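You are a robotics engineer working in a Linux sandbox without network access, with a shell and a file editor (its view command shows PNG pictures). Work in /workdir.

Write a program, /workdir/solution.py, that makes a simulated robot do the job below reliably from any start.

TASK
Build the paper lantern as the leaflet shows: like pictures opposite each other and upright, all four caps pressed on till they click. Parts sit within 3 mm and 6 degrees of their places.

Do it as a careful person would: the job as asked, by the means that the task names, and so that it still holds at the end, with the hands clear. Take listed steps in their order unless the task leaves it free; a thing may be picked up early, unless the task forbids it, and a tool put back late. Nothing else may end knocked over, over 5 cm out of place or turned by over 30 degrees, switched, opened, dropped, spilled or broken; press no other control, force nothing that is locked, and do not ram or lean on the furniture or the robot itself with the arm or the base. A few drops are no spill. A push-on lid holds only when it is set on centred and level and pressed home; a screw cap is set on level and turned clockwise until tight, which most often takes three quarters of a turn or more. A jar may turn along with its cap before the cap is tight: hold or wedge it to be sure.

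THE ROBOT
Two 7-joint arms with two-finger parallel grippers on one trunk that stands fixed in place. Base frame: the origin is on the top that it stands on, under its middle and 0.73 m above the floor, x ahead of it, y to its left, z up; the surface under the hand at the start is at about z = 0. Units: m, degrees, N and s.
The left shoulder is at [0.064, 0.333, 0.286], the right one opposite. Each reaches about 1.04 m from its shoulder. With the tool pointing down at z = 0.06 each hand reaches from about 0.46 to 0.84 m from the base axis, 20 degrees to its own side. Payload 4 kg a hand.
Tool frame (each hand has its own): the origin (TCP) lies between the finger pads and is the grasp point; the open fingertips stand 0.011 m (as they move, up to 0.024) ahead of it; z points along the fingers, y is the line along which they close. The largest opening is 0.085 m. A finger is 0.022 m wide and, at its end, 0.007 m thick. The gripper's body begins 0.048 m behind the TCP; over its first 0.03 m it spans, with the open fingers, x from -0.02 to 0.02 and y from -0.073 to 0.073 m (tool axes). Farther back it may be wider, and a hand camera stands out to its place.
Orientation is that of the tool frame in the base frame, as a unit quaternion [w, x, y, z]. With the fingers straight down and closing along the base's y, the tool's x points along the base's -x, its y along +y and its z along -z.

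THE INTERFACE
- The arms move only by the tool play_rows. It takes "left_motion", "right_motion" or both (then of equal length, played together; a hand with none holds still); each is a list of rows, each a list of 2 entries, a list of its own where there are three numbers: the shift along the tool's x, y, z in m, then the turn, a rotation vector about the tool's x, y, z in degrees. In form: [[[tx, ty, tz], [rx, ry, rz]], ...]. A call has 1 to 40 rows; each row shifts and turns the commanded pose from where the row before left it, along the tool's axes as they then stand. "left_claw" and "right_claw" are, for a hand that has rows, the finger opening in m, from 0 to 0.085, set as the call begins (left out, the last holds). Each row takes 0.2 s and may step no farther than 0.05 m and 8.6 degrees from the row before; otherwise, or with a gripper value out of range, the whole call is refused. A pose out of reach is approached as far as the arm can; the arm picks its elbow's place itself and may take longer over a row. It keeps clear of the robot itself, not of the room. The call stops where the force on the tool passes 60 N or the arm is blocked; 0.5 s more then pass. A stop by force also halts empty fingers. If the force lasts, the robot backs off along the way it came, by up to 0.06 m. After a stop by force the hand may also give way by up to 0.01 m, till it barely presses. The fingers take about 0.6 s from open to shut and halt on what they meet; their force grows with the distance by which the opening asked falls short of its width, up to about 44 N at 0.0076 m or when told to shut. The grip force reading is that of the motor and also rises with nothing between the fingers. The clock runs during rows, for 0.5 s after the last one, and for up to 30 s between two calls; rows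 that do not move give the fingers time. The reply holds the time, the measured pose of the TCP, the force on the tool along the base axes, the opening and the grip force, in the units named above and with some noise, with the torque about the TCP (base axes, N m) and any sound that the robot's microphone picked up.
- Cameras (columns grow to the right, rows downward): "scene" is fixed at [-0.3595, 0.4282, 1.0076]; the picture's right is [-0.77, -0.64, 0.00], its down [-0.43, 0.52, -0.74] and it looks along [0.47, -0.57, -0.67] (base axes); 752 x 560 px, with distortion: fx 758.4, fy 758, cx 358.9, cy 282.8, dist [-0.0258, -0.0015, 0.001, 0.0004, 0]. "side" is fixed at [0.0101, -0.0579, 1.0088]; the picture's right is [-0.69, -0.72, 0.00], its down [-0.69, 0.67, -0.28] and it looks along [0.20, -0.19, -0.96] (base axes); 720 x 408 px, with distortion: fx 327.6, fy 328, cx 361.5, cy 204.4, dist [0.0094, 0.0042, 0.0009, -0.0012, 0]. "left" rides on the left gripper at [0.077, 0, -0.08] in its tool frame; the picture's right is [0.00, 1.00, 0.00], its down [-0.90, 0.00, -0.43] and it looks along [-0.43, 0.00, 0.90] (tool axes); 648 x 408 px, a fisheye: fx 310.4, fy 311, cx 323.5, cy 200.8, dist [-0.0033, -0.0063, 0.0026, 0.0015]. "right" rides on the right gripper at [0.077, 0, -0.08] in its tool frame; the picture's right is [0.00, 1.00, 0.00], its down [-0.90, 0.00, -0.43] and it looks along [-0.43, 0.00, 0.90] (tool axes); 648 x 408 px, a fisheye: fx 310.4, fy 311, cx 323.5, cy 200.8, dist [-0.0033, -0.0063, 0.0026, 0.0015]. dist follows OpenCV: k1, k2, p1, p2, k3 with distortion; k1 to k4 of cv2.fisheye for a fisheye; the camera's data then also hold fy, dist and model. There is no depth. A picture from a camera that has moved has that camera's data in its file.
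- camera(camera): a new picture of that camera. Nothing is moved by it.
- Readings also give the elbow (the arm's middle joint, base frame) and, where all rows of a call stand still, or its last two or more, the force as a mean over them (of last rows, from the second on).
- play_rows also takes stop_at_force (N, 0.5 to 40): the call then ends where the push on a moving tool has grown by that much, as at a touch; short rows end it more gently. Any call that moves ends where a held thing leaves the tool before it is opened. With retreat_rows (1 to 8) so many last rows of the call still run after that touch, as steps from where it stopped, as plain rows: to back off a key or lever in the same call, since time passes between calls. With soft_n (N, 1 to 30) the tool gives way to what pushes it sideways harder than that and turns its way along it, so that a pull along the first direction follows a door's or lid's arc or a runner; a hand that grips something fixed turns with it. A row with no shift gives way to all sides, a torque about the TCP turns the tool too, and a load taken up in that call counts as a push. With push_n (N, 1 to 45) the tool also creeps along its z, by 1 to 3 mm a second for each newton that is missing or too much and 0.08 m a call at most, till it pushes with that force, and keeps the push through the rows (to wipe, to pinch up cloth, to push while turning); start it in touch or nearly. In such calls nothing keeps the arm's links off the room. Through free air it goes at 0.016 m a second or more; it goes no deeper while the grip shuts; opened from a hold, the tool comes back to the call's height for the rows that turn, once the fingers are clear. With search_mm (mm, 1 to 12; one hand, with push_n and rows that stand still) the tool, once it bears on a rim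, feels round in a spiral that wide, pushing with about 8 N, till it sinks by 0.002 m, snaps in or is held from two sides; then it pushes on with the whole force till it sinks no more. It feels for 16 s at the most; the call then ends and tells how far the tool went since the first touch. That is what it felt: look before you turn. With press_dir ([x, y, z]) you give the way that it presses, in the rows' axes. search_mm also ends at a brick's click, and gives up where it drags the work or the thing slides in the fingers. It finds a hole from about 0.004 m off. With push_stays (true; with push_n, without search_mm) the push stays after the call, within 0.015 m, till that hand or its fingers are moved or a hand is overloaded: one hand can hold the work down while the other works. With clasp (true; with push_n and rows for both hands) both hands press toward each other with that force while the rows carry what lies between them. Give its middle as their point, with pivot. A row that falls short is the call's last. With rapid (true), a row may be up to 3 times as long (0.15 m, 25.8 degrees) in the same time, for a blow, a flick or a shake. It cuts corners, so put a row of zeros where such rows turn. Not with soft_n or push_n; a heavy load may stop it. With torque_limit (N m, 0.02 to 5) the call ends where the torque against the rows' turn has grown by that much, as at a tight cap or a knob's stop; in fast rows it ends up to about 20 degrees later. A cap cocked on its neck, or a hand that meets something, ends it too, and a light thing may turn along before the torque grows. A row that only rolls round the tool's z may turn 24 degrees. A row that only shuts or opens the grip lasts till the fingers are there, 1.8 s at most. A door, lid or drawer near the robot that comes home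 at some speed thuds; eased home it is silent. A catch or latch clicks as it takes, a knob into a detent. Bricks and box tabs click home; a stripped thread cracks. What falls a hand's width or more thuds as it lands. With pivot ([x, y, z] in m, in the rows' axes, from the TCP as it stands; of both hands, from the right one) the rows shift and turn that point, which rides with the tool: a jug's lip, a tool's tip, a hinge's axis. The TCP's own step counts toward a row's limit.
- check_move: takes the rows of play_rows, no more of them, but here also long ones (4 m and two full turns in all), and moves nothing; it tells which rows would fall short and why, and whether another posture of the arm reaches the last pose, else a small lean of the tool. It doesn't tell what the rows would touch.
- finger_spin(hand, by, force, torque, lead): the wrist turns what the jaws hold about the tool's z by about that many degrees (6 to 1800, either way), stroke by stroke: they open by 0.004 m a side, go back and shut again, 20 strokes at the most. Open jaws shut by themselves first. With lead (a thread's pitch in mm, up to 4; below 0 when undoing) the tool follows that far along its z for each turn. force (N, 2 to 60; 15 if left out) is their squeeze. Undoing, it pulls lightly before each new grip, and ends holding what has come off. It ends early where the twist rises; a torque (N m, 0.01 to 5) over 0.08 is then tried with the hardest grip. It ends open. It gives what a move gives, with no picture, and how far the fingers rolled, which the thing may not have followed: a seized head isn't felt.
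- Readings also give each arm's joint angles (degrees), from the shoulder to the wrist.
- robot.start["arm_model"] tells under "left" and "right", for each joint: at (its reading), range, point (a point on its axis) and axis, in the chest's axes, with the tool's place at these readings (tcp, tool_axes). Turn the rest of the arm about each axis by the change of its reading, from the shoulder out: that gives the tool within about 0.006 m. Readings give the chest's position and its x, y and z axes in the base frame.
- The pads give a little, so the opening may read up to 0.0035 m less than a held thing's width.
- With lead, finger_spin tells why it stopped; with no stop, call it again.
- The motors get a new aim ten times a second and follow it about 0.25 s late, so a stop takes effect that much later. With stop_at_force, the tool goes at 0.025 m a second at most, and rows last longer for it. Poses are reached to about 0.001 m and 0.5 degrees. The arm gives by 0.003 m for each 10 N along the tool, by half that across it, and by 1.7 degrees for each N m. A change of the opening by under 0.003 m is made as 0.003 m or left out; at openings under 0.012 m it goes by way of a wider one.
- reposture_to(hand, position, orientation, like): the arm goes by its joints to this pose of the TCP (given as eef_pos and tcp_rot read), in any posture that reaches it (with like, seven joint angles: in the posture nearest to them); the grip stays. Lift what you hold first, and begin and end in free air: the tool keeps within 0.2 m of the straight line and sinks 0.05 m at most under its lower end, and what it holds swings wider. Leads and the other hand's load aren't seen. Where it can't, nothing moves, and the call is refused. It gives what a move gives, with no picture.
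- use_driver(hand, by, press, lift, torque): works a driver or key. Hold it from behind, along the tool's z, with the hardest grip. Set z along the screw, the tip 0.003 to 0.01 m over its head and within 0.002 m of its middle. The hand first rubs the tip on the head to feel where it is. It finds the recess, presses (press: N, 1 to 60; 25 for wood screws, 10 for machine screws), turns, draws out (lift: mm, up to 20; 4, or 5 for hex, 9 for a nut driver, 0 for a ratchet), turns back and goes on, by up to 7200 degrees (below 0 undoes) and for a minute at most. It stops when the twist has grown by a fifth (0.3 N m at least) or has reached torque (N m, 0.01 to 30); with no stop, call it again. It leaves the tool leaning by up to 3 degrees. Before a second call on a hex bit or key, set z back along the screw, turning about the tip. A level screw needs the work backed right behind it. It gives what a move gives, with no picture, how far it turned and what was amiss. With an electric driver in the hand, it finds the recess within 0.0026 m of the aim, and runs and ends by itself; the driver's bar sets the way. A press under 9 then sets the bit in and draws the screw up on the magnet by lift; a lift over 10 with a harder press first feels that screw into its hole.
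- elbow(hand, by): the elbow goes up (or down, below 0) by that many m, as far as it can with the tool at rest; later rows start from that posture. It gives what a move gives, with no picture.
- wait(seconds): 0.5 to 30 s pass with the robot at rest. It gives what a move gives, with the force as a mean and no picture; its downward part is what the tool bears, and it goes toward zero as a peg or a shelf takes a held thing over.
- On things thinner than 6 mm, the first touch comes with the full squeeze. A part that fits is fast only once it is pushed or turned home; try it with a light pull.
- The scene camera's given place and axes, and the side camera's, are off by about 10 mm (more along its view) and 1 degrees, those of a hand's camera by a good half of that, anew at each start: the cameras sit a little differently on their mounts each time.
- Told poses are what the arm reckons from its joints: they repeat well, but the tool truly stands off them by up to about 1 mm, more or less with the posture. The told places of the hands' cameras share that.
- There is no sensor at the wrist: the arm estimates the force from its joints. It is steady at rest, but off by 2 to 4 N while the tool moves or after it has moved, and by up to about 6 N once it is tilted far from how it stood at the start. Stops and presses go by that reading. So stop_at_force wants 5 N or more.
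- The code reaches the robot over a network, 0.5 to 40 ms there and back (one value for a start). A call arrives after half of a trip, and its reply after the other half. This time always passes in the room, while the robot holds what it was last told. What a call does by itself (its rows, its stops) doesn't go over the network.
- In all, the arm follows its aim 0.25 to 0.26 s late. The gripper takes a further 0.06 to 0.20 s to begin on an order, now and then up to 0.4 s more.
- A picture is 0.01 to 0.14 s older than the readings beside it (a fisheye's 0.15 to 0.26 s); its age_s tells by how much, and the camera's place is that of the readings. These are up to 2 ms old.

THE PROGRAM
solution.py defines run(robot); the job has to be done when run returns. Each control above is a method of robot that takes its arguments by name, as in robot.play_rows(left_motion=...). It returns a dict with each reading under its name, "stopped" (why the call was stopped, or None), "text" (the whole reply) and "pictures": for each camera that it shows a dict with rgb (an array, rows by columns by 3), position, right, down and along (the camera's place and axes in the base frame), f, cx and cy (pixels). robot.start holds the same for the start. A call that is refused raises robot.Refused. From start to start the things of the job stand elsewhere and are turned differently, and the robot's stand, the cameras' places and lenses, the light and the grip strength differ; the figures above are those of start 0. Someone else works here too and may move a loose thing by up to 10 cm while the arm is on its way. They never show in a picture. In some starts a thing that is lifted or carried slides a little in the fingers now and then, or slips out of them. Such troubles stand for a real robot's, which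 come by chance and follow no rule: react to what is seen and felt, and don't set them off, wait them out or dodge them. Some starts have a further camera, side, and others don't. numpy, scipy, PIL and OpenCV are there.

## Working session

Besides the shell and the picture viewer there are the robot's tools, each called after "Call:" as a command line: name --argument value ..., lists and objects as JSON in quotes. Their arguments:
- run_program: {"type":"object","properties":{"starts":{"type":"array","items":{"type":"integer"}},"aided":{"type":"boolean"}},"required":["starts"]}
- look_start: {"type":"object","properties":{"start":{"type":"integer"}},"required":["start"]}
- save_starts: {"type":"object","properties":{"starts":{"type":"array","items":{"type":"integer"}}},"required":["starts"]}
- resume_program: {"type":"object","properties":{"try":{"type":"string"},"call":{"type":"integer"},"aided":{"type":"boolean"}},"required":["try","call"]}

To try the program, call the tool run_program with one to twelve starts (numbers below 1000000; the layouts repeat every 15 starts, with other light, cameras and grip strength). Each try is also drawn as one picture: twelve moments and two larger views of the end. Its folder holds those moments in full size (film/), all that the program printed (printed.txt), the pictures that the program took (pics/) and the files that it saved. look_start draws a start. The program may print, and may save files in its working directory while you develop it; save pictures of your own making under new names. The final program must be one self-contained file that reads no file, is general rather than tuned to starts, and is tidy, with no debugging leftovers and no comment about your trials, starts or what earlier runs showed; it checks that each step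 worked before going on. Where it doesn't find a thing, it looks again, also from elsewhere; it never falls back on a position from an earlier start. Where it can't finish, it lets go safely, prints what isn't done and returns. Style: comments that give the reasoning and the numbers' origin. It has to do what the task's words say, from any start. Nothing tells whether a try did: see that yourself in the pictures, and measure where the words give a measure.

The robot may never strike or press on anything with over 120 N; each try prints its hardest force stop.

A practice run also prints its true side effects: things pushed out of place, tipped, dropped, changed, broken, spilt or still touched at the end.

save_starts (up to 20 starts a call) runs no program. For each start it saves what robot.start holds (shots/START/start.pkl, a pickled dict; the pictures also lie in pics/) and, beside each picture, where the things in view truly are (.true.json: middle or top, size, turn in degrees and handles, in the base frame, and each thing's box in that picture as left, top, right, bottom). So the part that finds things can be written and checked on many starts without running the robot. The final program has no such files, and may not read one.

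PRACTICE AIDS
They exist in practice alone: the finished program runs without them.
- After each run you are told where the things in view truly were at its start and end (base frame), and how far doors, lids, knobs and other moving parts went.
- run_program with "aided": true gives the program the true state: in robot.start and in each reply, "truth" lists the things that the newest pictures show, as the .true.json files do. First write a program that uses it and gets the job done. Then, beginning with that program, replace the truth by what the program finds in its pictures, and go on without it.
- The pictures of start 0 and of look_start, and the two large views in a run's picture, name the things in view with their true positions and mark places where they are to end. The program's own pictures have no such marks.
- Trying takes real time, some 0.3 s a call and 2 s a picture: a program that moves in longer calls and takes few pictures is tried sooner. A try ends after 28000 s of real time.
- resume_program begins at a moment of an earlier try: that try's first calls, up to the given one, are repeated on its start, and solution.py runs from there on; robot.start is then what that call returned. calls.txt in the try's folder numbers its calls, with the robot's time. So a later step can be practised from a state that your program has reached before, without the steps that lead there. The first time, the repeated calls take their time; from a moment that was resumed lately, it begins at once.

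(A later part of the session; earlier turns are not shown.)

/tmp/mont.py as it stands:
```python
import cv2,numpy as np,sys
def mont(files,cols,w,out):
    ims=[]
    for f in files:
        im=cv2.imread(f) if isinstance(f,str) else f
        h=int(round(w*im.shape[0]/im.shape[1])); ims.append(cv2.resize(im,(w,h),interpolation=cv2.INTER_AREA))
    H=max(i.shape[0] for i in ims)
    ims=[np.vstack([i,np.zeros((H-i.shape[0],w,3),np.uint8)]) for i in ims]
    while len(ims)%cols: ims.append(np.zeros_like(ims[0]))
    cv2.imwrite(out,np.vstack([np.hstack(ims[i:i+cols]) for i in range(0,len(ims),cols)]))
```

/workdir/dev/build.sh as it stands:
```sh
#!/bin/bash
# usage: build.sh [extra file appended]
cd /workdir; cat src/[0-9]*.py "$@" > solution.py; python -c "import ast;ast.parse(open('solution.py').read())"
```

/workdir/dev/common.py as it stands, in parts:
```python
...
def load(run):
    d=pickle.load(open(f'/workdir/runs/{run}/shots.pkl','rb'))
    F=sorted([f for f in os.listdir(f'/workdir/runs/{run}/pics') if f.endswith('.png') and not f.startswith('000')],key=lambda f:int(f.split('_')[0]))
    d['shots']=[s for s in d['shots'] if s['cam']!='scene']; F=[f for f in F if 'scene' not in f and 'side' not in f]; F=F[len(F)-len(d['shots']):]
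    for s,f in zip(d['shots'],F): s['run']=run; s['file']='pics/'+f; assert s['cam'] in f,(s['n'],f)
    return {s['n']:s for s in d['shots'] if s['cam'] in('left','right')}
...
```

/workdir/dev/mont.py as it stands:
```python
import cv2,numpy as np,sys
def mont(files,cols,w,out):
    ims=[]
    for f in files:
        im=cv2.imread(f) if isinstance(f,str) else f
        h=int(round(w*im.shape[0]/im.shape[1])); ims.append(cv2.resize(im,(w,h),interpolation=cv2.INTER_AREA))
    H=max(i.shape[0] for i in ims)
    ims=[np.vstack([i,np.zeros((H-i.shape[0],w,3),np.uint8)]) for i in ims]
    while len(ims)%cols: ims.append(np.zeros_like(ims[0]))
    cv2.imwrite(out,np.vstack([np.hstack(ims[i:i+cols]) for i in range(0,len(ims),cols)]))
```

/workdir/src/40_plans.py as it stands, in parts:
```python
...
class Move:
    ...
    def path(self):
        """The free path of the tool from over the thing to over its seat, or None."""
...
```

```bash
cd /workdir; cat src/70_job.py; cat dev/trace.py dev/drop.py dev/judge.py dev/common.py
```

```text
# --------------------------------------------------------------------------------------- building

# The leaflet's steps: the kind of part, its picture, and which of the base's seats for that kind it takes.
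STEPS = [('candle', None, [0]), ('post', None, [0, 1, 2, 3]), ('panel', 'toadstool', [0, 2]), ('panel', 'fir', [1, 3]),
         ('crown', None, [0]), ('cap', None, [0, 1, 2, 3])]
# How a part may be off between the pads, which leave it free in their own plane only.
IN_HAND = (0.0007, 0.0003, 0.001, 0.3, 1.2, 0)
TURNED = (0.001, 0.0003, 0.0005, 0.3, 4, 0)         # its height is known by touch
SLID = (0.004, 0.0003, 0.006, 0.3, 6, 0)
# Where a part is tried in turn, along the tool's x and y. The second try is set on the rim on purpose: that
# tells how far the part has slid. The camera judges x less well, as it looks at the part from that side.
RETRIES = [(0, 0), (0, 0.007), (0, 0), (0.0015, 0), (-0.0015, 0), (0, 0.0012), (0, -0.0012), (0.003, 0), (-0.003, 0)]
PATIENCE = 30       # mishaps after which the job is given up


class Builder:
    def __init__(self, cell):
        self.cell, self.base = cell, cell.base
        self.clicked = []           # caps that were heard to click
        self.silent = []            # caps, once for each press that gave no click
        self.move = None            # the move under way
        self.aim = None             # the tool pose that it is making for
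        self.refused_by = []        # hosts that the part in hand would not go into
        self.misses = 0             # how often in a row a part seemed to be out of its place

    def build(self):
        for _ in range(PATIENCE):
            try:
                self.recover()
                while self.undone():
                    self.advance()
                return self.check_lantern()
            except Trouble as trouble:
                print('Going on after this:', trouble)
                self.note(trouble)
        raise Stuck('too many things went wrong')

    def undone(self):
        """The steps that are not done, each as a name, its loose parts and its free seats."""
        taken, steps = [thing.seat for thing in self.cell.things], []
        for kind, picture, numbers in STEPS:
            seats = [self.base.seats[kind][number] for number in numbers]
            parts = [part for part in self.cell.all(kind) if part.picture == picture]
            placed = [part for part in parts if part.seat in seats]
            if kind == 'cap' and (unpressed := [cap for cap in placed if not cap.built_in]):
                steps.append(('press the caps', unpressed, []))
            if len(placed) < len(seats):
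                steps.append((' '.join(filter(None, ('put in', str(len(seats) - len(placed)), picture, kind))),
                              [part for part in parts if part not in placed],
                              [seat for seat in seats if seat not in taken]))
        return steps

    def advance(self):
        _, parts, seats = self.undone()[0]
        if not parts:
            raise Stuck('a part is missing')
        if not seats:
            return self.press(parts[0])
        for part in self.cell.family(self.base)[1:]:
            part.built_in |= part.kind != 'cap' and part.seat in self.base.seats[part.kind]
        move = self.move = self.choose(parts, seats)
        if move.hand.held is None:
            self.fetch(move)
        self.deliver(move)
        self.move = None
        self.check_part(move)

    # ------------------------------------------------------------------------------ choosing

    def choose(self, parts, seats):
        """The next move. A part that has strayed or sits askew comes first, as it may be in the way of the rest."""
        cell = self.cell
        held = [[hand.held] for hand in cell.hands if hand.held is not None]
        first = [part for part in parts if part.host is self.base or part.strayed]
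        for some in held or [[part] for part in first] + [[part for part in parts if part not in first]]:
            if some and (move := self.plan(some, seats, some[0] in parts)):
                return move
        part = (held or [first or parts])[0][0]
        if self.refused_by or any(hand.barred for hand in cell.hands):
            for failures in (self.refused_by, *(hand.barred for hand in cell.hands)):
                failures.clear()
            raise Trouble(f'every way with the {part.kind} has failed once')
        if part.host is self.base:
            part.seat = min(seats, key=lambda seat: length(place_of(seat.pose) - part.place))
            raise Trouble(f'the {part.kind} cannot be gripped again and stays as it is')
        raise Stuck(f'neither arm can bring the {part.kind} to its place')

    def plan(self, parts, seats, wanted):
        """A move straight into the lantern if there is one, else to where the part can be gripped anew."""
        move = best_move(self.cell.hands, parts, seats) if wanted and self.base not in self.refused_by else None
        for further in (1, 2) if wanted else (0,):
            move = move or next(filter(None, (self.way_down(part, seats, further) for part in parts)), None)
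        return move

    def way_down(self, part, seats=(), further=0, upright=False):
        """The best move that sets a part down outside the lantern, or None.

        If further is given, so many more moves at most have to bring it on to one of the seats. A
        post that lies awkwardly needs two: it is laid where it can be stood up in its rack.
        """
        spare = [seat for seat in self.cell.spare_seats(part) if seat.host not in self.refused_by
                 and (seat.pose[2, 2] > 0.9 or not upright)]
        moves = filter(None, (next(moves, None) for moves in offers_for(self.cell.hands, part, spare)))
        moves = sorted(moves, key=lambda move: move.cost + 90 * (move.goal[2, 2] < 0.9)
                       + 150 * length(place_of(move.goal) - part.place))
        return next((move for move in moves
                     if (not further or self.leads_on(move, seats, further)) and move.path() is not None), None)

    def leads_on(self, move, seats, further):
        """Whether a part could go on to one of the seats from where a move leaves it."""
        cell, things, there = self.cell, self.cell.things, Thing(move.thing.kind, move.landing, move.seat)
        cell.things, there.strayed = [there if thing is move.thing else thing for thing in things], move.thing.strayed
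        onward = self.way_down(there, seats, further - 1, True) if further > 1 else best_move(cell.hands, [there], seats)
        cell.things = things
        return onward is not None

    # ----------------------------------------------------------------------------- one part

    def fetch(self, move):
        cell, hand, thing, handling = self.cell, move.hand, move.thing, HANDLING[move.thing.kind]
        self.aim = thing.pose @ move.grip
        hand.go(self.aim @ shift(z=-handling.standoff), opening_for(thing))
        views, group = [hand.steady_look()], cell.family(thing.host or thing)
        score = best_fit(views, group, cell.things, [(group[0].pose, STEADY, 5), (group[0].pose, FLAT, 12)])
        if thing.host:
            ways = [(thing.pose, PLAY.get(thing.kind, SNUG), 5)]
            score = min(score, best_fit(views, [thing], cell.things, ways, thing.pose) + 0.15)
        # A poor picture must not outweigh a second look for ever.
        if score < 0.5 / (1 + 0.5 * self.misses) and filling(views, group, cell.things)[1] > SPECK:
            self.misses += 1
            raise Trouble(f'the {thing.kind} is not where it was')
        self.misses, self.aim = 0, thing.pose @ move.grip
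        pick, rise = self.aim, lift_height(thing)
        if not hand.can_follow([pick, shift(z=rise) @ pick]):
            raise OutOfReach(f'the {hand.side} arm cannot take the {thing.kind} that way')
        path = move.path()
        if path is None or not hand.can_follow([pick, *thinned(np.vstack(path)), move.goal @ move.grip]):
            self.aim = move.goal @ move.grip
            raise OutOfReach(f'the {hand.side} arm cannot bring the {thing.kind} to its place that way')
        hand.settle(pick @ shift(z=-handling.standoff + 0.015))
        if hand.feel(pick, 8):
            raise Trouble(f'the fingers met something on their way to the {thing.kind}')
        hand.settle(pick)
        hand.grasp(thing, move.grip)
        hand.straight(shift(z=rise) @ hand.tool, 0.015)
        self.look_at_held(hand)

    def look_at_held(self, hand, host=None, touched=False):
        """Corrects how the held part sits in the fingers and, in the same picture, where its host stands.

        The camera sees the plane of the pads edge-on, so a slide and a turn look much alike. They
        are told apart only once the part has touched down, and given a free rein only then, or
        when the picture does not fit at all.
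        """
        cell, thing, views = self.cell, hand.held, [hand.steady_look()]
        pads = hand.tool @ shift(z=0.011)
        frame = pads @ turn('y', np.degrees(np.arctan2(pads[2, 0], pads[2, 2])))
        turns = pads @ turn('y', (-5, 5, -12, 12, -25, 25, -45, 45)) @ inverse(pads)
        if touched:
            ways = [(slide @ thing.pose, TURNED, 12) for slide in (np.eye(4), *turns[:4])]
        else:
            ways = [(thing.pose, IN_HAND, 6)]
            ways += [(slide @ thing.pose, SLID, 12) for slide in (*turns[2:], shift(z=-0.005), shift(z=-0.014))]
        best_fit(views, [thing], cell.things, ways[:1] if thing.kind == 'cap' else ways, frame,
                 *((0.05, 0.9) if touched else (0.25, 0.5)))
        hand.grip = inverse(thing.pose) @ hand.tool
        if host is not None:
            ways = [(host.pose, (0.001, 0.001, 0, 0, 0, 0.5), 6), (host.pose, FLAT, 12)]
            group = cell.family(host)
            if filling(views, group, cell.things)[1] > SPECK and best_fit(
                    views, group, cell.things, ways, bonus=0.25) < 0.35 / (1 + self.misses):
                self.misses += 1
                raise Trouble(f'the {host.kind} is not where it was')

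    def deliver(self, move):
        hand, thing, handling = move.hand, move.thing, HANDLING[move.thing.kind]
        self.aim, clicks = move.goal @ hand.grip, self.cell.clicks
        self.check_hold(move)
        hand.go(shift(z=move.seat.entry + handling.hover) @ self.aim)
        self.check_hold(move)
        self.put_in(move)
        hand.held, thing.pose, thing.seat = None, move.landing, move.seat
        self.refused_by, self.misses = [], 0
        hand.set_fingers(handling.width + 0.014)
        hand.straight(hand.tool @ shift(z=-handling.standoff), 0.02)
        if thing.kind == 'cap' and thing.host is self.base and self.cell.clicks > clicks:
            self.clicked.append(thing)

    def check_hold(self, move):
        """Fingers that have closed further hold a cap by its dome, where it tilts: it has to be gripped anew."""
        if move.thing.kind == 'cap' and move.seat.host and move.hand.reading('opening') < move.hand.gripped - 0.0008:
            self.refused_by.append(move.seat.host)
            raise Trouble('the cap has slid in the fingers')

    def put_in(self, move):
        """Lowers the held part into its seat until it touches. One that stops early is lifted and tried again.

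        A cap is let go just above the bead of its pin, and pressed afterwards. A panel that catches by
        one corner turns in the fingers from about 6 N on and would prise the posts apart, so it creeps in.
        """
        hand, thing, seat, handling = move.hand, move.thing, move.seat, HANDLING[move.thing.kind]
        end = 0.003 if thing.kind == 'cap' and seat.host is self.base else (move.landing - move.goal)[2, 3] - 0.004
        for attempt, offset in enumerate(RETRIES):
            if attempt != 1:
                self.look_at_held(hand, seat.host, attempt > 1)
            home = shift(*hand.tool[:2, :2] @ offset) @ move.goal @ hand.grip
            hand.settle(shift(z=seat.entry + handling.hover) @ home)
            stopped = handling.sag > 0.01 and hand.feel(shift(z=seat.entry + 0.011) @ home, 8)
            if not stopped:
                hand.settle(shift(z=seat.entry + 0.011) @ home)
                stopped = thing.kind == 'panel' and hand.creep(shift(z=seat.entry - 0.007) @ home, 3 + 0.5 * attempt)
            if not stopped:
                hand.feel(shift(z=end) @ home, handling.push)
            height = thing.place[2] - move.goal[2, 3]
            if seat.host is None or height < min(0.7 * seat.entry, handling.hover):
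                return
            if height > seat.entry:         # the rim came early: the part hangs lower than was thought
                thing.pose, end = shift(z=seat.entry - height) @ thing.pose, end - (height - seat.entry) * (end < 0)
                hand.grip, height = inverse(thing.pose) @ hand.tool, seat.entry
            hand.straight(shift(z=seat.entry + handling.hover - height) @ hand.tool, 0.015)
        self.refused_by.append(seat.host)
        raise Trouble(f'the {thing.kind} does not go into the {seat.host.kind}')

    def press(self, cap):
        """Presses a cap home with the shut fingertips: in a grip it would ride up between the pads.

        A cap clicks at 14 to 21 N and sinks by 1.3 mm as it does. The arm gives about 0.6 mm for each newton.
        """
        cell, top = self.cell, cap.place + (0, 0, CAP_HEIGHT)
        hands = sorted(cell.hands, key=lambda hand: length(place_of(hand.tool) - top))
        hand = next((hand for hand in hands if hand.aim_at(top, fingertips(0) + 0.025, 0)), None)
        if hand is None:
            raise Stuck('neither arm can press a cap')
        tool = hand.tool
        edge = np.clip(-0.05 * tool[2, :2], -0.007, 0.007)      # a leaning hand presses with its lower edge
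        tool[:3, 3] = top - tool[:3, :3] @ (*edge, fingertips(0))
        hand.play([STILL] * 3, 0)
        hand.settle(shift(z=0.016) @ tool)
        clicks, sunk = cell.clicks, 0
        hand.feel(shift(z=0.005) @ tool, 8)
        hand.play([STILL] * 3)
        at_rest = hand.reading('contact_force')[2]
        while sunk < 0.04 and hand.tool[2, 3] > tool[2, 3] - 0.006:
            aim = tool.copy()
            aim[2, 3], sunk = hand.tool[2, 3] - 0.003, sunk + 0.003
            hand.play(rows_through([hand.tool, aim]) + [STILL] * 2)
            if cell.clicks > clicks and cap not in self.clicked:
                self.clicked.append(cap)
            if hand.reading('contact_force')[2] - at_rest > (24 if cap in self.clicked else 38):
                break
        bare = hand.tool[2, 3] < tool[2, 3] - 0.006
        hand.straight(shift(z=sunk + 0.03) @ hand.tool, 0.015)
        self.silent += [cap] * (cap not in self.clicked)
        cap.built_in = cap in self.clicked or self.silent.count(cap) > 2
        if not cap.built_in:
            cell.doubted = cap.place
            if bare:
                cell.lose(cap)
            raise Trouble('the fingers met no cap' if bare else 'a cap did not click')
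< truncated lines 260-364 >
...s.r = r; s.start = r.start; s.Refused = r.Refused; s.n = 0; s.last = r.start
    def __getattr__(s, name):
        def f(**k):
            s.n += 1
            try: r = getattr(s.r, name)(**k)
            except s.r.Refused as e: print('  REFUSED', name, e); raise
            if r.get('truth'): _LOG['truth'] = r['truth']
            if name == 'camera':
                d = dict(r['pictures'][k['camera']]); cell = _LOG.get('cell')
                d.update(cam=k['camera'], truth=r.get('truth'), n=s.n, state={a: b for a, b in s.last.items() if a not in ('pictures', 'truth', 'text')},
                         tag='/'.join(_sys._getframe(i).f_code.co_name for i in (3, 4)),
                         things=[(t.kind, t.pose.copy(), t.picture, cell.things.index(t.host) if t.host in cell.things else None) for t in cell.things], mounts=[h.mount.copy() for h in cell.hands],
                         held=[None if h.held is None else cell.things.index(h.held) for h in cell.hands])
                d.pop('rgb'); d['file'] = 'pics/%03d_%s.png' % (s.n, k['camera']); _LOG['shots'].append(d)
            elif name == 'check_move':
                if 'every row is in reach' not in r['text']: print('  [%d] CHECK' % s.n, r['text'][:420].replace('\n', ' | '), 'joints', s.last[list(k)[0].split('_')[0] + '_joint angles'])
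            else:
                s.last = r
                h = k.get('hand') or list(k)[0].split('_')[0]
                if h in ('left', 'right'):
                    rows = k.get(h + '_motion') or []; tot = np.sum([x[0] for x in rows], 0) * 1e3 if rows else ''
                    T = next(x for x in _LOG['cell'].hands if x.side == h); _LOG['cell'].readings = r
                    print(s.n, '%.1f' % r['time_s'], h[0], '<'.join(_sys._getframe(i).f_code.co_name for i in range(3, 8) if _sys._getframe(i).f_code.co_name[0] != '<' and _sys._getframe(i).f_code.co_name != 'play'), len(rows), np.round(tot, 1) if rows else '', k.get(h + '_claw', ''), '->', r[h + '_eef_pos'], 'lean %.1f yaw %.1f' % (lean_of(T.tool), yaw_of(T.tool)),
                          'F', r[h + '_contact_force'], 'op', r[h + '_opening'], r[h + '_grasp_force'], 'q', np.round(r[h + '_joint angles']).astype(int).tolist(), r['stopped'] or '', file=_LOG['log'])
                ex = [l[:110] for l in r['text'].split('\n') if not l.startswith(('left_', 'right_', 'chest', 'time_s', 'stopped', 'head pan')) and 'joints allow a turn' not in l]
                if r['stopped'] or ex:
                    h = k.get('hand') or list(k)[0].split('_')[0]
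                    print('  [%d] t=%.1f %s' % (s.n, r['time_s'], name), (r['stopped'] or '')[:60], ex, r[h + '_eef_pos'], 'F', r[h + '_contact_force'], r[h + '_opening'], r[h + '_grasp_force'])
            return r
        return f
_wrap(Cell, '__init__', lambda r, s, robot: _LOG.update(cell=s))
_NAMES = {'base': 'base', 'candle': 'candle', 'post': 'grooved', 'panel': ' panel', 'crown': 'crown', 'cap': 'cap', 'leaflet': 'leaflet', 'panel rack': 'panel rack'}
def _vs(t):
    L = [x for x in _LOG['truth'] or [] if _NAMES.get(t.kind, '?') in x['name']]
    if not L: return ''
    x = min(L, key=lambda x: length(np.array(x['centre']) - t.middle))
    per = {'base': 90, 'crown': 90, 'post': 360, 'leaflet': 360, 'cap': 1, 'candle': 1}.get(t.kind, 180)
    return 'err %s %.1f t%s %s' % (((t.middle - x['centre']) * 1e3).round(1), wrap(yaw_of(t.pose) - x['yaw'], per), x['tilt'], x['name'].split()[0] if t.kind == 'panel' else '')
_best_fit = best_fit
def best_fit(views, group, things, ways, *a, **k):
    old = group[0].middle, group[0].pose
    r = _best_fit(views, group, things, ways, *a, **k)
    who = _sys._getframe(1).f_code.co_name
    if who in ('verify', 'try_at'):
        f = _sys._getframe(2)
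        while f.f_code.co_name[0] == '<': f = f.f_back
        who = f.f_code.co_name
    print('    [%d] %s %s(%d) %.2f by %s %.1f %s' % (_LOG['spy'].n, who, group[0].kind, len(group), r, ((group[0].middle - old[0]) * 1e3).round(1), apart(old[1], group[0].pose)[1], _vs(group[0])))
    return r
_choose = Builder.choose
def _chosen(*a, **k):
    t = _tm.process_time(); m = _choose(*a, **k)
    if m: print('MOVE [%d] t=%.0f %s %s %s to %s cost %.0f lean %.0f/%.0f cpu %.1f' % (_LOG['spy'].n, _LOG['spy'].last['time_s'], m.hand.side, m.thing.kind, m.thing.place, m.seat.host.kind if m.seat.host else place_of(m.goal), m.cost, lean_of(m.thing.pose @ m.grip), lean_of(m.goal @ m.grip), _tm.process_time() - t))
    return m
Builder.choose = _chosen
def _after_cal(r, s, views):
    for h in s.hands: m = step_between(np.eye(4), h.mount); print('  mount', h.side, m[:3] * 1e3, np.degrees(m[3:]))
_wrap(Cell, 'calibrate', _after_cal)
_run = run
def run(robot):
    _LOG['spy'] = _Spy(robot)
    try: _run(_LOG['spy'])
    finally:
        _LOG['log'].close(); _pk.dump(dict(shots=_LOG['shots'], truth=_LOG['truth']), open('shots.pkl', 'wb'))
        for x in _LOG['spy'].r.camera(camera='scene').get('truth') or []:
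            print('END', x['name'], x['centre'], x['yaw'], x['tilt'])
        print('real time %.0f s, cpu %.0f s' % (_tm.time() - _LOG['t0'], _tm.process_time())); print(' ' * 3000)


# ===== development: let parts fall on purpose =====
import zlib as _zl
_DROP = {'rng': None, 'count': 0}
_play = Hand.play
def _dropping(self, rows, opening=None, **guards):
    if _DROP['rng'] is None:
        _DROP['rng'] = np.random.default_rng(_zl.crc32(str(self.cell.robot.start['left_joint angles']).encode() + self.cell.robot.start['pictures']['scene']['rgb'].tobytes()[:5000]))
    names = [_sys._getframe(i).f_code.co_name for i in (1, 2, 3)]
    if self.held is not None and names == ['travel', 'go', 'deliver'] and not self.held.strayed and _DROP['count'] < _MOST:
        kind = self.held.kind
        if _DROP['rng'].uniform() < _CHANCE.get(kind, 0):
            k = int(_DROP['rng'].uniform(0.05, 0.9) * len(rows)); _DROP['count'] += 1
            _play(self, rows[:k]) if k else None
            print('NOTE dropping', kind, 'at', place_of(self.tool), 'call', _LOG['spy'].n)
            try: return _play(self, rows[k:k + 3] + [STILL] * 2, HANDLING[kind].width + 0.008)
            finally:
                _LOG['spy'].r.wait(seconds=2)
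                print('NOTE lies', [(x['centre'], x['tilt']) for x in _LOG['spy'].r.camera(camera='scene').get('truth') or [] if _NAMES[kind] in x['name'] and 'rack' not in x['name'] and not any(length(t.middle - x['centre']) < 0.008 for t in self.cell.all(kind))])
    return _play(self, rows, opening, **guards)
Hand.play = _dropping
"""Summarise a run folder from the END lines (aided) and the notable trace lines."""
import sys,glob,re,ast,numpy as np
def judge(E):
    B=[e for e in E if e[0]=='lantern base']
    if not B: return 'no truth'
    c,yaw=np.array(B[0][1]),np.radians(B[0][2]); R=np.array([[np.cos(yaw),np.sin(yaw)],[-np.sin(yaw),np.cos(yaw)]]); bad=[]; pics={}
    for n,p,y,t in E:
        l=R@(np.array(p[:2])-c[:2]); a=np.sort(np.abs(l)); z=p[2]
        want={'battery candle':(0,0,.052),'grooved post':(.058,.058,.097),'toadstool panel':(0,.058,.091),'fir panel':(0,.058,.091),'crown frame':(0,0,.163),'post cap':(.058,.058,.180)}.get(n)
        if not want: continue
        if np.hypot(*(a-want[:2]))>0.003 or abs(z-want[2])>0.0021 or t>4: bad.append((n,p,y,t))
        elif 'panel' in n: pics.setdefault(n,[]).append(l)
        elif n=='grooved post':
            d=(np.degrees(np.arctan2(-l[1],-l[0]))+B[0][2]-45-y+180)%360-180
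            if abs(d)>6: bad.append(('post yaw',round(d)))
    for n,L in pics.items():
        if len(L)==2 and np.linalg.norm(L[0]+L[1])>0.01: bad.append((n,'not opposite'))
    return 'OK' if not bad else 'BAD %d %s'%(len(bad),bad[:2])
for d in sorted(glob.glob('/workdir/runs/%s_*'%sys.argv[1]),key=lambda d:int(d.split('start')[-1])):
    L=open(d+'/printed.txt').read().split('\n'); E=[]
    for l in L:
        m=re.match(r'END (.*) (\[.*\]) (\S+) (\S+)',l)
        if m: E.append((m[1],ast.literal_eval(m[2]),float(m[3]),float(m[4])))
    print('==',d.split('/')[-1],judge(E),[l for l in L if l.startswith('real')])
    for l in L:
        if l.startswith(('Going','Not fin','Cannot','Not done','A ','The ','While','Trace','  REFUSED','NOTE')) or 'CHECK' in l or 'Error' in l or ('heard' in l and 'snap' not in l) or 'left the tool' in l or 'PRESS False' in l: print('   ',l[:int(sys.argv[2]) if len(sys.argv)>2 else 200])
import sys,pickle,json,glob,time,os; sys.path.insert(0,'/workdir'); sys.path.insert(0,'/workdir/dev')
from solution import *
from mont import mont
np.set_printoptions(precision=3,suppress=True,linewidth=200)
NAMES={'lantern base':'base','battery candle':'candle','grooved post':'post','toadstool panel':'panel','fir panel':'panel','crown frame':'crown','post cap':'cap','panel rack':'panel rack','paper lantern leaflet':'leaflet'}
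def truth_things(L,racks=True):
    T=[]
    for t in L:
        k=NAMES.get(t['name'])
        if not k: continue
        c=t['centre']; th=Thing(k,on_table(c[0],c[1],t['yaw'],c[2]-t['size'][2]/2 if k in('post','panel') or c[2]>0.04 and k!='leaflet' else 0))
        if k=='panel': th.picture=t['name'].split()[0]
        T.append(th)
    P=[t for t in T if t.kind=='post']
    if racks and len(P)==4:
        xy=np.array([p.place[:2] for p in P]); d=np.linalg.svd(xy-xy.mean(0))[2][0]
        T.append(Thing('post rack',on_table(*xy.mean(0),np.degrees(np.arctan2(d[1],d[0])))))
    return T
def seat_up(T):
    for t in T:
        R=[r for r in T if r.kind==t.kind+' rack']
        if R: t.seat=Seat(R[0],inverse(R[0].pose)@t.pose,SEATS[R[0].kind][t.kind][1])
    return T
def layout(s):
    seen={}
    files=[f for ss in range(s%15,60,15) for f in glob.glob(f'/workdir/shots/{ss}/pics/*.true.json')]
    L=[t for f in files for t in json.load(open(f))['things']]
    for f in glob.glob('/workdir/dev/extra_truth/%d_*.json'%(s%15)): L+=json.load(open(f))
    for t in L:
        if not any(k[0]==t['name'] and np.linalg.norm(np.array(k[1])-t['centre'])<0.01 for k in seen): seen[(t['name'],tuple(t['centre']))]=t
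    return truth_things(list(seen.values()))
def draw(view,things,scale=2,im=None,col=(255,0,255)):
    if im is None: im=cv2.resize(view.rgb,None,fx=scale,fy=scale,interpolation=cv2.INTER_CUBIC)[:,:,::-1].copy()
    for th in things:
        for s in th.solids:
            P=carry(th.pose,s.points); eye=place_of(view.pose); d=unit(P.mean(0)-eye); a=unit(np.cross(d,[0.3,0.5,0.8])); b=np.cross(d,a)
            r=P-eye; z=r@d
            if z.min()<=0.001: continue
            h=ConvexHull(np.c_[r@a/z,r@b/z]).vertices
            for i,j in zip(h,np.roll(h,1)):
                uv=view.pixels(np.linspace(P[i],P[j],8)); cv2.polylines(im,[np.int32(((uv+.5)*scale-.5)*16)],False,col,1,cv2.LINE_AA,4)
    return im
_m=pickle.load(open('/workdir/shots/0/start.pkl','rb'))
ARMS={k:Arm(_m['arm_model'][k],np.array(_m['chest position'])) for k in('left','right')}
class FakeHand:
    def __init__(s): s.mount=np.eye(4); s.doubt=0.007
def tool_of(st,h):
    w,x,y,z=st[h+'_tcp_rot']; T=shift(*st[h+'_eef_pos']); T[:3,:3]=Rotation.from_quat([x,y,z,w]).as_matrix(); return T
def mkview(d,hands):
    h=d['cam']; st=d['state']; B=[]
    for k,a in ARMS.items():
        hb=hand_balls(st[k+'_opening']); p,r=a.balls(np.array(st[k+'_joint angles'])*a.signs,hb); p[:len(hb)]=carry(tool_of(st,k),hb[:,:3])
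        B+=[np.c_[p,r],np.c_[np.linspace(a.foot,a.shoulder,8),np.full(8,0.05)]]
    for a,b,r in Room.MAST: B.append(np.c_[np.linspace(a,b,25),np.full(25,r)])
    return View(d,hands[h],np.vstack(B))
def classim(v):
    C={'table':(255,128,0),'brown':(0,0,255),'orange':(0,200,255),'wood':(0,255,0),'white':(255,0,255)}
    im=sum(v.colour(k)[...,None]/255*np.array(c) for k,c in C.items())
    return np.uint8(np.clip(im,0,255)*(0.3+0.7*v.clear[...,None]/255))
def full_layout(s):
    T=layout(s)
    if not any(t.kind=='panel rack' for t in T):
        P=[t for t in T if t.kind=='panel']; c=np.mean([p.place for p in P],0); T.append(Thing('panel rack',on_table(c[0],c[1],yaw_of(P[0].pose))))
    return seat_up(T)
PARK={'left':np.array([70,5,0,75,0,100,0.]),'right':np.array([-70,5,0,75,0,100,0.])}

class PlanHand:
    def __init__(s,side,T): s.side=side; s.arm=ARMS[side]; s.T=T; s.held=None; s.avoids=lambda t:False
    def room(s,without=(),planning=True):
        o='left' if s.side=='right' else 'right'; P={'left':np.array([75,5,0,75,0,100,0.]),'right':np.array([-75,5,0,75,0,100,0.])}
        return Room(s.arm,[t for t in s.T if t not in without],ARMS[o],P[o])
def load(run):
    d=pickle.load(open(f'/workdir/runs/{run}/shots.pkl','rb'))
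    F=sorted([f for f in os.listdir(f'/workdir/runs/{run}/pics') if f.endswith('.png') and not f.startswith('000')],key=lambda f:int(f.split('_')[0]))
    d['shots']=[s for s in d['shots'] if s['cam']!='scene']; F=[f for f in F if 'scene' not in f and 'side' not in f]; F=F[len(F)-len(d['shots']):]
    for s,f in zip(d['shots'],F): s['run']=run; s['file']='pics/'+f; assert s['cam'] in f,(s['n'],f)
    return {s['n']:s for s in d['shots'] if s['cam'] in('left','right')}
def shot(s):
    H={k:FakeHand() for k in('left','right')}
    for k,m in zip(H,s['mounts']): H[k].mount=m.copy(); H[k].doubt=0.003
    d=dict(s); d['rgb']=cv2.imread(f"/workdir/runs/{s['run']}/{s['file']}")[:,:,::-1].copy()
    T=[]
    for k,p,pic,host in s['things']: t=Thing(k,p.copy()); t.picture=pic; T.append(t)
    for t,x in zip(T,s['things']):
        if x[3] is not None: t.seat=Seat(T[x[3]],inverse(T[x[3]].pose)@t.pose,0.014)
    return mkview(d,H),T
def dots(view,group,things,im,scale=2):
    p,n,c=outline(view,group,things)
    if len(p):
        off,st=edges(view,p,n,c,3); met=((st>0.2)&(np.abs(off)<1.3)).any(1)
        for uv,m in zip(view.pixels(p),met): cv2.circle(im,tuple(np.int32((uv+.5)*scale-.5).tolist()),1,(0,255,0) if m else (0,0,255),-1)
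    return im
def cell_at(s):
    """A Cell with the model and readings of a saved shot; its robot cannot move."""
    class R: pass
    r=R(); r.start=dict(_m); r.start.update(s['state']); r.Refused=RuntimeError
    c=Cell(r); v,T=shot(s); c.things=T
    for h,m,k in zip(c.hands,s['mounts'],s['held']):
        h.mount=m.copy(); h.doubt=0.003
        if k is not None: h.held=T[k]; h.grip=inverse(T[k].pose)@h.tool
    for t in T:
        if t.host is not None: t.seat=c.seat_of(t) or t.seat
        t.strayed=t.pose[2,2]<0.95
    g=np.array([(x,y) for x in np.arange(0.1,0.6,0.02) for y in np.arange(-0.6,0.6,0.02)]); c.spots=g[np.argsort(length(g-(0.4,0)))]
    return c
def views_of(S,ns,c):
    H={h.side:h for h in c.hands}; V=[]
    for n in ns:
        d=dict(S[n]); d['rgb']=cv2.imread(f"/workdir/runs/{d['run']}/{d['file']}")[:,:,::-1].copy(); V.append(mkview(d,H))
    return V
def table_of(S):
    ns=list(S); first=[n for n in ns if S[n]['tag'].endswith('fetch')]; c=cell_at(S[max(n for n in ns if n<first[0])])
    return Map(views_of(S,ns[:20],c),c.things,(0.3,0),1.1,0.01).table()
```

```bash
cd /workdir; sed -n 255,360p src/70_job.py; head -16 dev/trace.py; cat dev/ed.py; cat /tmp/a1.py /tmp/c3.py /tmp/z.py /tmp/o.py /tmp/c2.py
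```

```text
        if not cap.built_in:
            cell.doubted = cap.place
            if bare:
                cell.lose(cap)
            raise Trouble('the fingers met no cap' if bare else 'a cap did not click')

    # ------------------------------------------------------------------------------- checks

    def check_part(self, move):
        """Looks at a part that was let go, from above and from its outer side."""
        cell, thing, views = self.cell, move.thing, [move.hand.steady_look()]
        cell.doubted = thing.place
        if thing.host is self.base:
            x, y, _ = thing.middle - self.base.place
            outward = np.degrees(np.arctan2(y, x)) if np.hypot(x, y) > 0.02 else 180
            views += filter(None, [move.hand.view_of(thing.middle, 0.15, 45, outward)])
        checked = [thing.host] * (thing.host is not None) + [thing] * (thing not in self.clicked)
        if not all(cell.verify(views, each) for each in checked):
            raise Trouble(f'the {thing.kind} is not where it was put')
        if move.seat.host is self.base and thing.seat is not move.seat:
            raise Trouble(f'the {thing.kind} does not sit right')
        cell.doubted = None

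    def check_lantern(self):
        """Looks at the finished lantern from two corners, and gives what is amiss."""
        cell = self.cell
        views = cell.look_round(self.base.place + (0, 0, 0.1), 0.17, yaw_of(self.base.pose) + np.array([45, 225]), 55)
        amiss = ['a cap was not heard to click' for cap in cell.all('cap') if cap not in self.clicked]
        for part in cell.family(self.base):
            filled, pixels = filling(views, [part], cell.things)
            if pixels > SPECK and filled < 0.4 and part.kind != 'candle':     # the candle stands in the shade
                amiss.append(f'a {part.kind} does not show in its place')
            if part.host is self.base and not stands_in(part, part.seat):
                amiss.append(f'a {part.kind} sits askew')
            if part.kind == 'panel' and picture_on(views, part, cell.things) not in (None, part.picture):
                amiss.append(f'the picture opposite a {part.picture} is not the same')
        return amiss

    # ------------------------------------------------------------------------------ mishaps

    def note(self, trouble):
        """Learns from a move that failed: a pose is not tried again, or its place is looked at."""
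        if self.move is not None and isinstance(trouble, OutOfReach):
            self.move.hand.barred.append(self.aim)
        elif self.move is not None:
            self.cell.doubted = self.move.thing.middle

    def recover(self):
        """Takes the hand out of the work the way that it came in, and brings the model up to date."""
        cell, move, self.move = self.cell, self.move, None
        if move is not None:
            hand, handling = move.hand, HANDLING[move.thing.kind]
            if hand.held is None:
                hand.set_fingers(max(hand.reading('opening'), handling.width + 0.014))
            ways_out = [hand.tool @ shift(z=-0.06)] * (hand.held is None) + [shift(z=0.03) @ hand.tool]
            free = hand.room().allows(np.array(ways_out), hand.tool_balls(), 0)
            if free.any():
                hand.straight(ways_out[free.argmax()], 0.015)
        if cell.doubted is not None or cell.lost:
            cell.review(cell.lost[0][0].place if cell.doubted is None else cell.doubted)
            cell.doubted = None

    def put_away(self):
        """Sets down what is still in a hand: in a spare place, or else wherever it touches first."""
        for hand in self.cell.hands:
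            try:
                self.refused_by = []
                if hand.held is not None and (move := self.way_down(hand.held)):
                    self.deliver(move)
            except Trouble as trouble:
                print('While setting a part down:', trouble)
            if hand.held is not None:
                hand.held = None
                hand.feel(shift(z=-hand.tool[2, 3]) @ hand.tool, 8)
                hand.set_fingers(hand.reading('opening') + 0.014)
                hand.straight(hand.tool @ shift(z=-0.06))


def run(robot):
    cell, builder = Cell(robot), None
    try:
        cell.survey()
        cell.inspect('post')
        cell.inspect('panel')
        builder = Builder(cell)
        amiss = builder.build()
        print('Not done: ' + ', '.join(amiss) if amiss else 'The lantern is built.')
    except (Trouble, Stuck) as reason:
        print('Cannot finish:', reason)
        print('Not done:', ', '.join(step[0] for step in builder.undone()) if builder else 'all steps')
    try:
        if builder:
            builder.put_away()
        for hand in cell.hands:
            hand.park()
    except Trouble as trouble:
        print('The hands could not be taken clear:', trouble)


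# ===== development tracing =====
import pickle as _pk, time as _tm, sys as _sys
np.set_printoptions(precision=3, suppress=True, linewidth=220)
_LOG = {'shots': [], 'truth': None, 't0': _tm.time(), 'log': open('log.txt', 'w')}
def _wrap(cls, name, after):
    f = getattr(cls, name)
    def g(*a, **k):
        r = f(*a, **k); after(r, *a, **k); return r
    setattr(cls, name, g)
class _Spy:
    def __init__(s, r): s.r = r; s.start = r.start; s.Refused = r.Refused; s.n = 0; s.last = r.start
    def __getattr__(s, name):
        def f(**k):
            s.n += 1
def sub(path, old, new, count=1):
    path='/workdir/src/'+path if not path.startswith(('/','dev')) else path
    s=open(path).read()
    assert s.count(old)>=1,(path,old[:70])
    open(path,'w').write(s.replace(old,new,count))
def between(path,a,b,new):
    path='/workdir/src/'+path if not path.startswith(('/','dev')) else path
    s=open(path).read(); i=s.index(a); j=s.index(b,i) if b else len(s)
    open(path,'w').write(s[:i]+new+s[j:])
T,A,V,P,H,C,J='10_things.py 20_arms.py 30_vision.py 40_plans.py 50_hands.py 60_cell.py 70_job.py'.split()
import sys; sys.path.insert(0,'/workdir/dev')
from common import *
run=sys.argv[1]; S=load(run); ns=list(map(int,sys.argv[2:])); c=cell_at(S[ns[-1]]); views=views_of(S,ns,c)
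x=[x for x in S[ns[-1]]['truth'] if x['name']=='post cap' and x['tilt']>5][0]; print(x['centre'],x['yaw'],x['tilt'])
c.things=[t for t in c.things if not(t.kind=='cap' and length(t.middle-x['centre'])<0.03)]
th=Thing('cap',np.eye(4)); c.things.append(th); R=[]
for tilt,az in [(0,0),(180,0)]+[(t,a) for t in (90,) for a in range(0,360,45)]+[(140,a) for a in range(0,360,90)]:
    p=shift(*x['centre'])@shift(0.001,-0.001,0)@turn('z',az)@turn('y',tilt)@shift(z=-0.011)
    s=c.try_at(views,[th],p,[np.eye(4)]); g=fit(views,[Guess([th],(0,)*6)],c.things,3); R.append((round(s,2),tilt,az,g.points,round(g.share,2),th.pose[:3,2].copy(),(th.middle-x['centre'])*1e3,th.pose))
R.sort(key=lambda r:-r[0])
for r in R[:7]: print(*r[:7])
th.pose=R[0][7]; ims=[]
for v in views:
    uv=v.pixels(np.array(x['centre'])); im=dots(v,[th],c.things,cv2.resize(np.uint8(255*(v.rgb[:,:,::-1]/255)**0.6),None,fx=5,fy=5,interpolation=cv2.INTER_CUBIC),5); im=np.pad(im,((150,150),(150,150),(0,0))); u,w=np.int32(uv*5); ims.append(im[w:w+300,u:u+300])
cv2.imwrite('/tmp/a_%s.png'%run[-2:],np.hstack(ims))
import sys; sys.path.insert(0,'/workdir/dev')
from common import *
for r in sys.argv[1:]:
    S=load(r); ns=list(S); n=ns[-1]; c=cell_at(S[n]); b=Builder(c)
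    c.spots=Map(views_of(S,ns[:8],c),[],(0.4,0),0.6,0.02).bare_spots()
    th=[t for t in c.all('cap') if t.host is None][-1]; th.strayed=True
    print(r,len(grips(th)[0]),th.pose)
    for h in c.hands:
        room=h.room([th],planning=True); u=usable_grips(h,room,th)
        print('  ',h.side,'usable',len(u[0]),sorted(set(np.round(lean_of(th.pose@u[0])).tolist())))
        for s in c.spare_seats(th):
            M=list(moves_to(h,room,th,u,s))
            if M: print('     ',place_of(s.pose),s.pose[:3,2],len(M))
import sys; sys.path.insert(0,'/workdir/dev')
from common import *
rows=[]
for a in sys.argv[1:]:
    r,lo,hi,p=a.split(':'); p=np.array(eval(p)); S=load(r); ims=[]
    for n in [m for m in S if int(lo)<m<=int(hi)][:6]:
        v,T=shot(S[n]); uv=v.pixels(p); im=cv2.resize(v.rgb[:,:,::-1],None,fx=2,fy=2,interpolation=cv2.INTER_CUBIC); im=np.pad(im,((400,400),(400,400),(0,0))); u,w=np.int32(np.clip(uv*2,-250,(1500,1000)))+400
        im=im[w-110:w+110,u-110:u+110].copy(); cv2.putText(im,'%d %.0f'%(n,np.degrees(np.arccos(unit(v.eye-p)[2]))),(2,14),0,.5,(0,255,255),1); ims.append(im)
    while len(ims)<6: ims.append(ims[0]*0)
    rows.append(np.hstack(ims))
cv2.imwrite('/tmp/v.png',np.vstack(rows))
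import sys; sys.path.insert(0,'/workdir/dev')
from common import *
# usage: o.py run n n n ... : pictures with the model's outlines
ims=[]; run=None
for a in sys.argv[1:]:
    if '_' in a: S=load(a); continue
    v,T=shot(S[int(a)]); im=dots(v,T,T,v.rgb[:,:,::-1].copy(),1); cv2.putText(im,a,(5,20),0,0.6,(0,255,255),2); ims.append(im)
w=2 if len(ims) in(2,4) else min(3,len(ims))
while len(ims)%w: ims.append(ims[0]*0)
cv2.imwrite('/tmp/v.png',np.vstack([np.hstack(ims[i:i+w]) for i in range(0,len(ims),w)]))
import sys; sys.path.insert(0,'/workdir/dev')
from common import *
for r in sys.argv[1:]:
    S=load(r); ns=list(S); n=ns[-1]; c=cell_at(S[n]); b=Builder(c)
    first=[m for m in ns if S[m]['tag'].endswith('fetch')][0]; c.spots=Map(views_of(S,ns[:8],c),[],(0.4,0),0.6,0.02).bare_spots()
    for p in c.all('cap'): p.built_in=p.host is c.base
    for p in c.all('panel'): p.picture=p.picture or 'fir'
    for k in range(3):
        name,parts,seats=b.undone()[0]; t=time.time()
        try: m=b.choose(parts,seats)
        except (Stuck,Trouble) as e: print(r,e,'%.1fs'%(time.time()-t)); break
        print(r,m.hand.side,m.thing.kind,m.thing.middle,m.thing.pose[:3,2],'->',m.seat.host and m.seat.host.kind,place_of(m.goal),m.goal[:3,2],'grip z %.3f lean %.0f/%.0f'%(m.grip[2,3],lean_of(m.thing.pose@m.grip),lean_of(m.goal@m.grip)),'%.1fs'%(time.time()-t))
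        m.thing.pose,m.thing.seat=m.landing,m.seat
        if m.seat.host is c.base: break
```

```bash
cd /workdir; cp -r src /tmp/src_026; dev/build.sh; python dev/judge.py 026 170 | grep -v "CHECK\|left the tool\|heard\|slipped out"
```

```text
== 026_start60 BAD 1 [('post cap', [0.284, -0.224, 0.037], -83.0, 88.0)] ['real time 1905 s, cpu 456 s']
    NOTE dropping cap at [ 0.165 -0.133  0.263] call 702
    NOTE lies [([0.351, -0.054, 0.011], 117)]
    Going on after this: the cap is not where it was
    Going on after this: the cap does not go into the base
    Going on after this: the fingers did not get hold of the cap
    Going on after this: the cap does not go into the base
    Going on after this: the cap is not where it was put
    Going on after this: no free path for the left hand
    Going on after this: the cap is not where it was
    NOTE dropping cap at [ 0.24  -0.138  0.241] call 1577
    NOTE lies [([0.284, -0.224, 0.037], 88)]
    Cannot finish: a cap is nowhere to be seen
    Not done: put in 1 cap
== 026_start61 BAD 8 [('toadstool panel', [0.272, -0.015, 0.015], -164.0, 78.0), ('fir panel', [0.252, 0.139, 0.071], -90.0, 0.0)] ['real time 512 s, cpu 70 s']
    Cannot finish: neither arm can bring the panel to its place
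    Not done: put in 1 toadstool panel, put in 2 fir panel, put in 1 crown, put in 4 cap
== 026_start62 OK ['real time 1682 s, cpu 454 s']
    NOTE dropping cap at [0.431 0.155 0.233] call 718
    NOTE lies [([0.365, 0.078, 0.011], 88)]
    NOTE dropping cap at [0.285 0.279 0.23 ] call 894
    NOTE lies [([0.285, 0.279, 0.182], 0)]
    NOTE dropping cap at [0.412 0.176 0.229] call 1041
    NOTE lies [([0.412, 0.176, 0.182], 0)]
    NOTE dropping cap at [0.399 0.292 0.228] call 1278
    NOTE lies [([0.4, 0.291, 0.182], 0)]
    Cannot finish: a cap is nowhere to be seen
    Not done: put in 1 cap
== 026_start63 OK ['real time 1122 s, cpu 173 s']
    NOTE dropping cap at [0.645 0.17  0.112] call 615
    NOTE lies [([0.644, 0.171, 0.011], 0)]
    NOTE dropping cap at [0.63  0.06  0.108] call 730
    NOTE lies [([0.629, 0.064, 0.011], 0)]
    NOTE dropping cap at [ 0.624 -0.006  0.173] call 846
    NOTE lies [([0.624, -0.005, 0.011], 0)]
    NOTE dropping cap at [ 0.421 -0.142  0.111] call 957
    NOTE lies [([0.424, -0.147, 0.011], 0)]
    The lantern is built.
== 026_start64 BAD 2 [('post cap', [0.26, -0.26, 0.011], 152.0, 0.0), ('post cap', [0.18, -0.136, 0.18], 140.0, 0.0)] ['real time 1344 s, cpu 318 s']
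    NOTE dropping cap at [-0.043 -0.307  0.084] call 651
    NOTE lies [([-0.034, -0.312, 0.011], 0)]
      REFUSED reposture_to it found no way there; nothing moved
    NOTE dropping cap at [-0.117 -0.306  0.074] call 775
    NOTE lies [([-0.114, -0.313, 0.011], 0)]
    NOTE dropping cap at [ 0.184 -0.141  0.238] call 909
    NOTE lies [([0.18, -0.136, 0.18], 0)]
    Cannot finish: a cap is nowhere to be seen
    Not done: put in 2 cap
== 026_start65 BAD 4 [('post cap', [0.221, 0.211, 0.011], -88.0, 0.0), ('post cap', [0.452, 0.093, 0.011], 66.0, 0.0)] ['real time 1033 s, cpu 207 s']
    Going on after this: the post is not where it was put
    NOTE dropping crown at [0.693 0.318 0.148] call 665
    NOTE lies [([0.641, 0.347, 0.006], 0)]
    NOTE dropping cap at [0.461 0.302 0.237] call 750
    NOTE lies [([0.45, 0.299, 0.18], 0)]
    Cannot finish: a cap is nowhere to be seen
    Not done: put in 4 cap
== 026_start66 BAD 4 [('post cap', [0.657, 0.088, 0.011], 124.0, 0.0), ('post cap', [0.56, -0.032, 0.011], 48.0, 0.0)] ['real time 1148 s, cpu 264 s']
    NOTE dropping crown at [0.59 0.17 0.2 ] call 630
    NOTE lies [([0.538, 0.161, 0.006], 0)]
    NOTE dropping cap at [ 0.6   -0.155  0.142] call 725
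    NOTE lies [([1.013, 0.344, -0.719], 90)]
    Cannot finish: a cap is nowhere to be seen
    Not done: put in 4 cap
== 026_start67 BAD 1 [('post cap', [0.174, 0.119, 0.011], -25.0, 0.0)] ['real time 1205 s, cpu 243 s']
    NOTE dropping cap at [ 0.337 -0.052  0.267] call 639
    NOTE lies [([0.323, -0.033, 0.011], 0)]
    NOTE dropping cap at [0.24  0.202 0.132] call 770
    NOTE lies [([0.238, 0.206, 0.011], 0)]
    NOTE dropping cap at [0.198 0.14  0.234] call 874
    NOTE lies [([0.174, 0.119, 0.011], 0)]
    NOTE dropping cap at [ 0.335 -0.184  0.239] call 926
    NOTE lies [([0.31, -0.134, 0.011], 0)]
    Cannot finish: neither arm can bring the cap to its place
    Not done: put in 1 cap
```

```bash
cd /workdir; cat > /tmp/l.py <<'E'
import sys; sys.path.insert(0,'/workdir/dev')
from common import *
r=sys.argv[1]; lo=int(sys.argv[2]); hi=int(sys.argv[3]) if len(sys.argv)>3 else 10**9
S=load(r); print(r,' '.join('%d:%s'%(n,S[n]['tag'].replace('<genexpr>','g').replace('steady_look/','').replace('view_of/','v')[:9]) for n in S if lo<=n<=hi))
E
export OPENBLAS_NUM_THREADS=1; python /tmp/l.py 026_start62 1278; python /tmp/l.py 026_start64 909; python /tmp/l.py 026_start65 750;  grep -n "confirm" runs/026_start62/printed.txt | tail -40 | awk '{print $2,$3,$4,$5}' | sort | uniq -c | sort -k2,2 -k5,5r | awk '!s[$2]++'
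```

```text
026_start62 1285:view_of 1289:view_of 1293:view_of 1297:view_of 1301:view_of 1305:view_of 1309:view_of 1313:view_of 1317:view_of 1321:view_of 1325:view_of 1329:view_of 1333:sweep 1338:sweep 1342:sweep 1346:sweep 1351:sweep 1356:sweep 1360:sweep 1364:sweep 1369:view_of 1373:view_of 1377:view_of 1381:sweep 1386:sweep 1390:sweep 1394:sweep 1399:sweep 1403:sweep 1407:sweep 1411:sweep 1416:view_of 1420:view_of 1424:view_of 1428:sweep 1433:sweep 1437:sweep 1441:sweep 1445:sweep 1450:sweep 1455:sweep 1459:sweep 1463:sweep 1467:sweep 1472:view_of 1476:view_of 1480:view_of
026_start64 919:view_of 923:view_of 927:view_of 931:view_of 935:view_of 939:view_of 943:sweep 947:sweep 951:sweep 956:sweep 961:sweep 966:sweep 970:sweep 974:sweep 979:sweep 984:sweep 988:sweep 992:sweep 997:sweep 1001:sweep 1005:sweep 1009:sweep 1014:sweep 1019:sweep 1023:sweep 1027:sweep 1031:sweep 1036:sweep 1041:sweep 1045:sweep 1049:sweep 1053:sweep
026_start65 757:view_of 761:view_of 765:view_of 769:view_of 773:view_of 777:view_of 781:view_of 785:view_of 789:view_of 793:sweep 797:sweep 801:sweep 805:sweep 810:sweep 815:sweep 819:sweep 823:sweep 828:sweep 833:sweep 837:sweep 841:sweep 846:sweep 850:sweep 854:sweep 858:sweep 863:sweep 868:sweep 872:sweep 876:sweep 880:sweep 885:sweep 890:sweep 894:sweep 898:sweep 902:sweep
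      1 [1424] confirm cap(1) 0.59
      1 [1480] confirm cap(1) 0.75
```

```bash
cd /workdir; export OPENBLAS_NUM_THREADS=1; python /tmp/z.py 026_start62:1280:1305:0.4,0.291,0.182 026_start64:909:940:0.18,-0.136,0.18 026_start65:750:780:0.45,0.299,0.18 026_start60:702:740:0.351,-0.054,0.011
```

```text
(no output)
```

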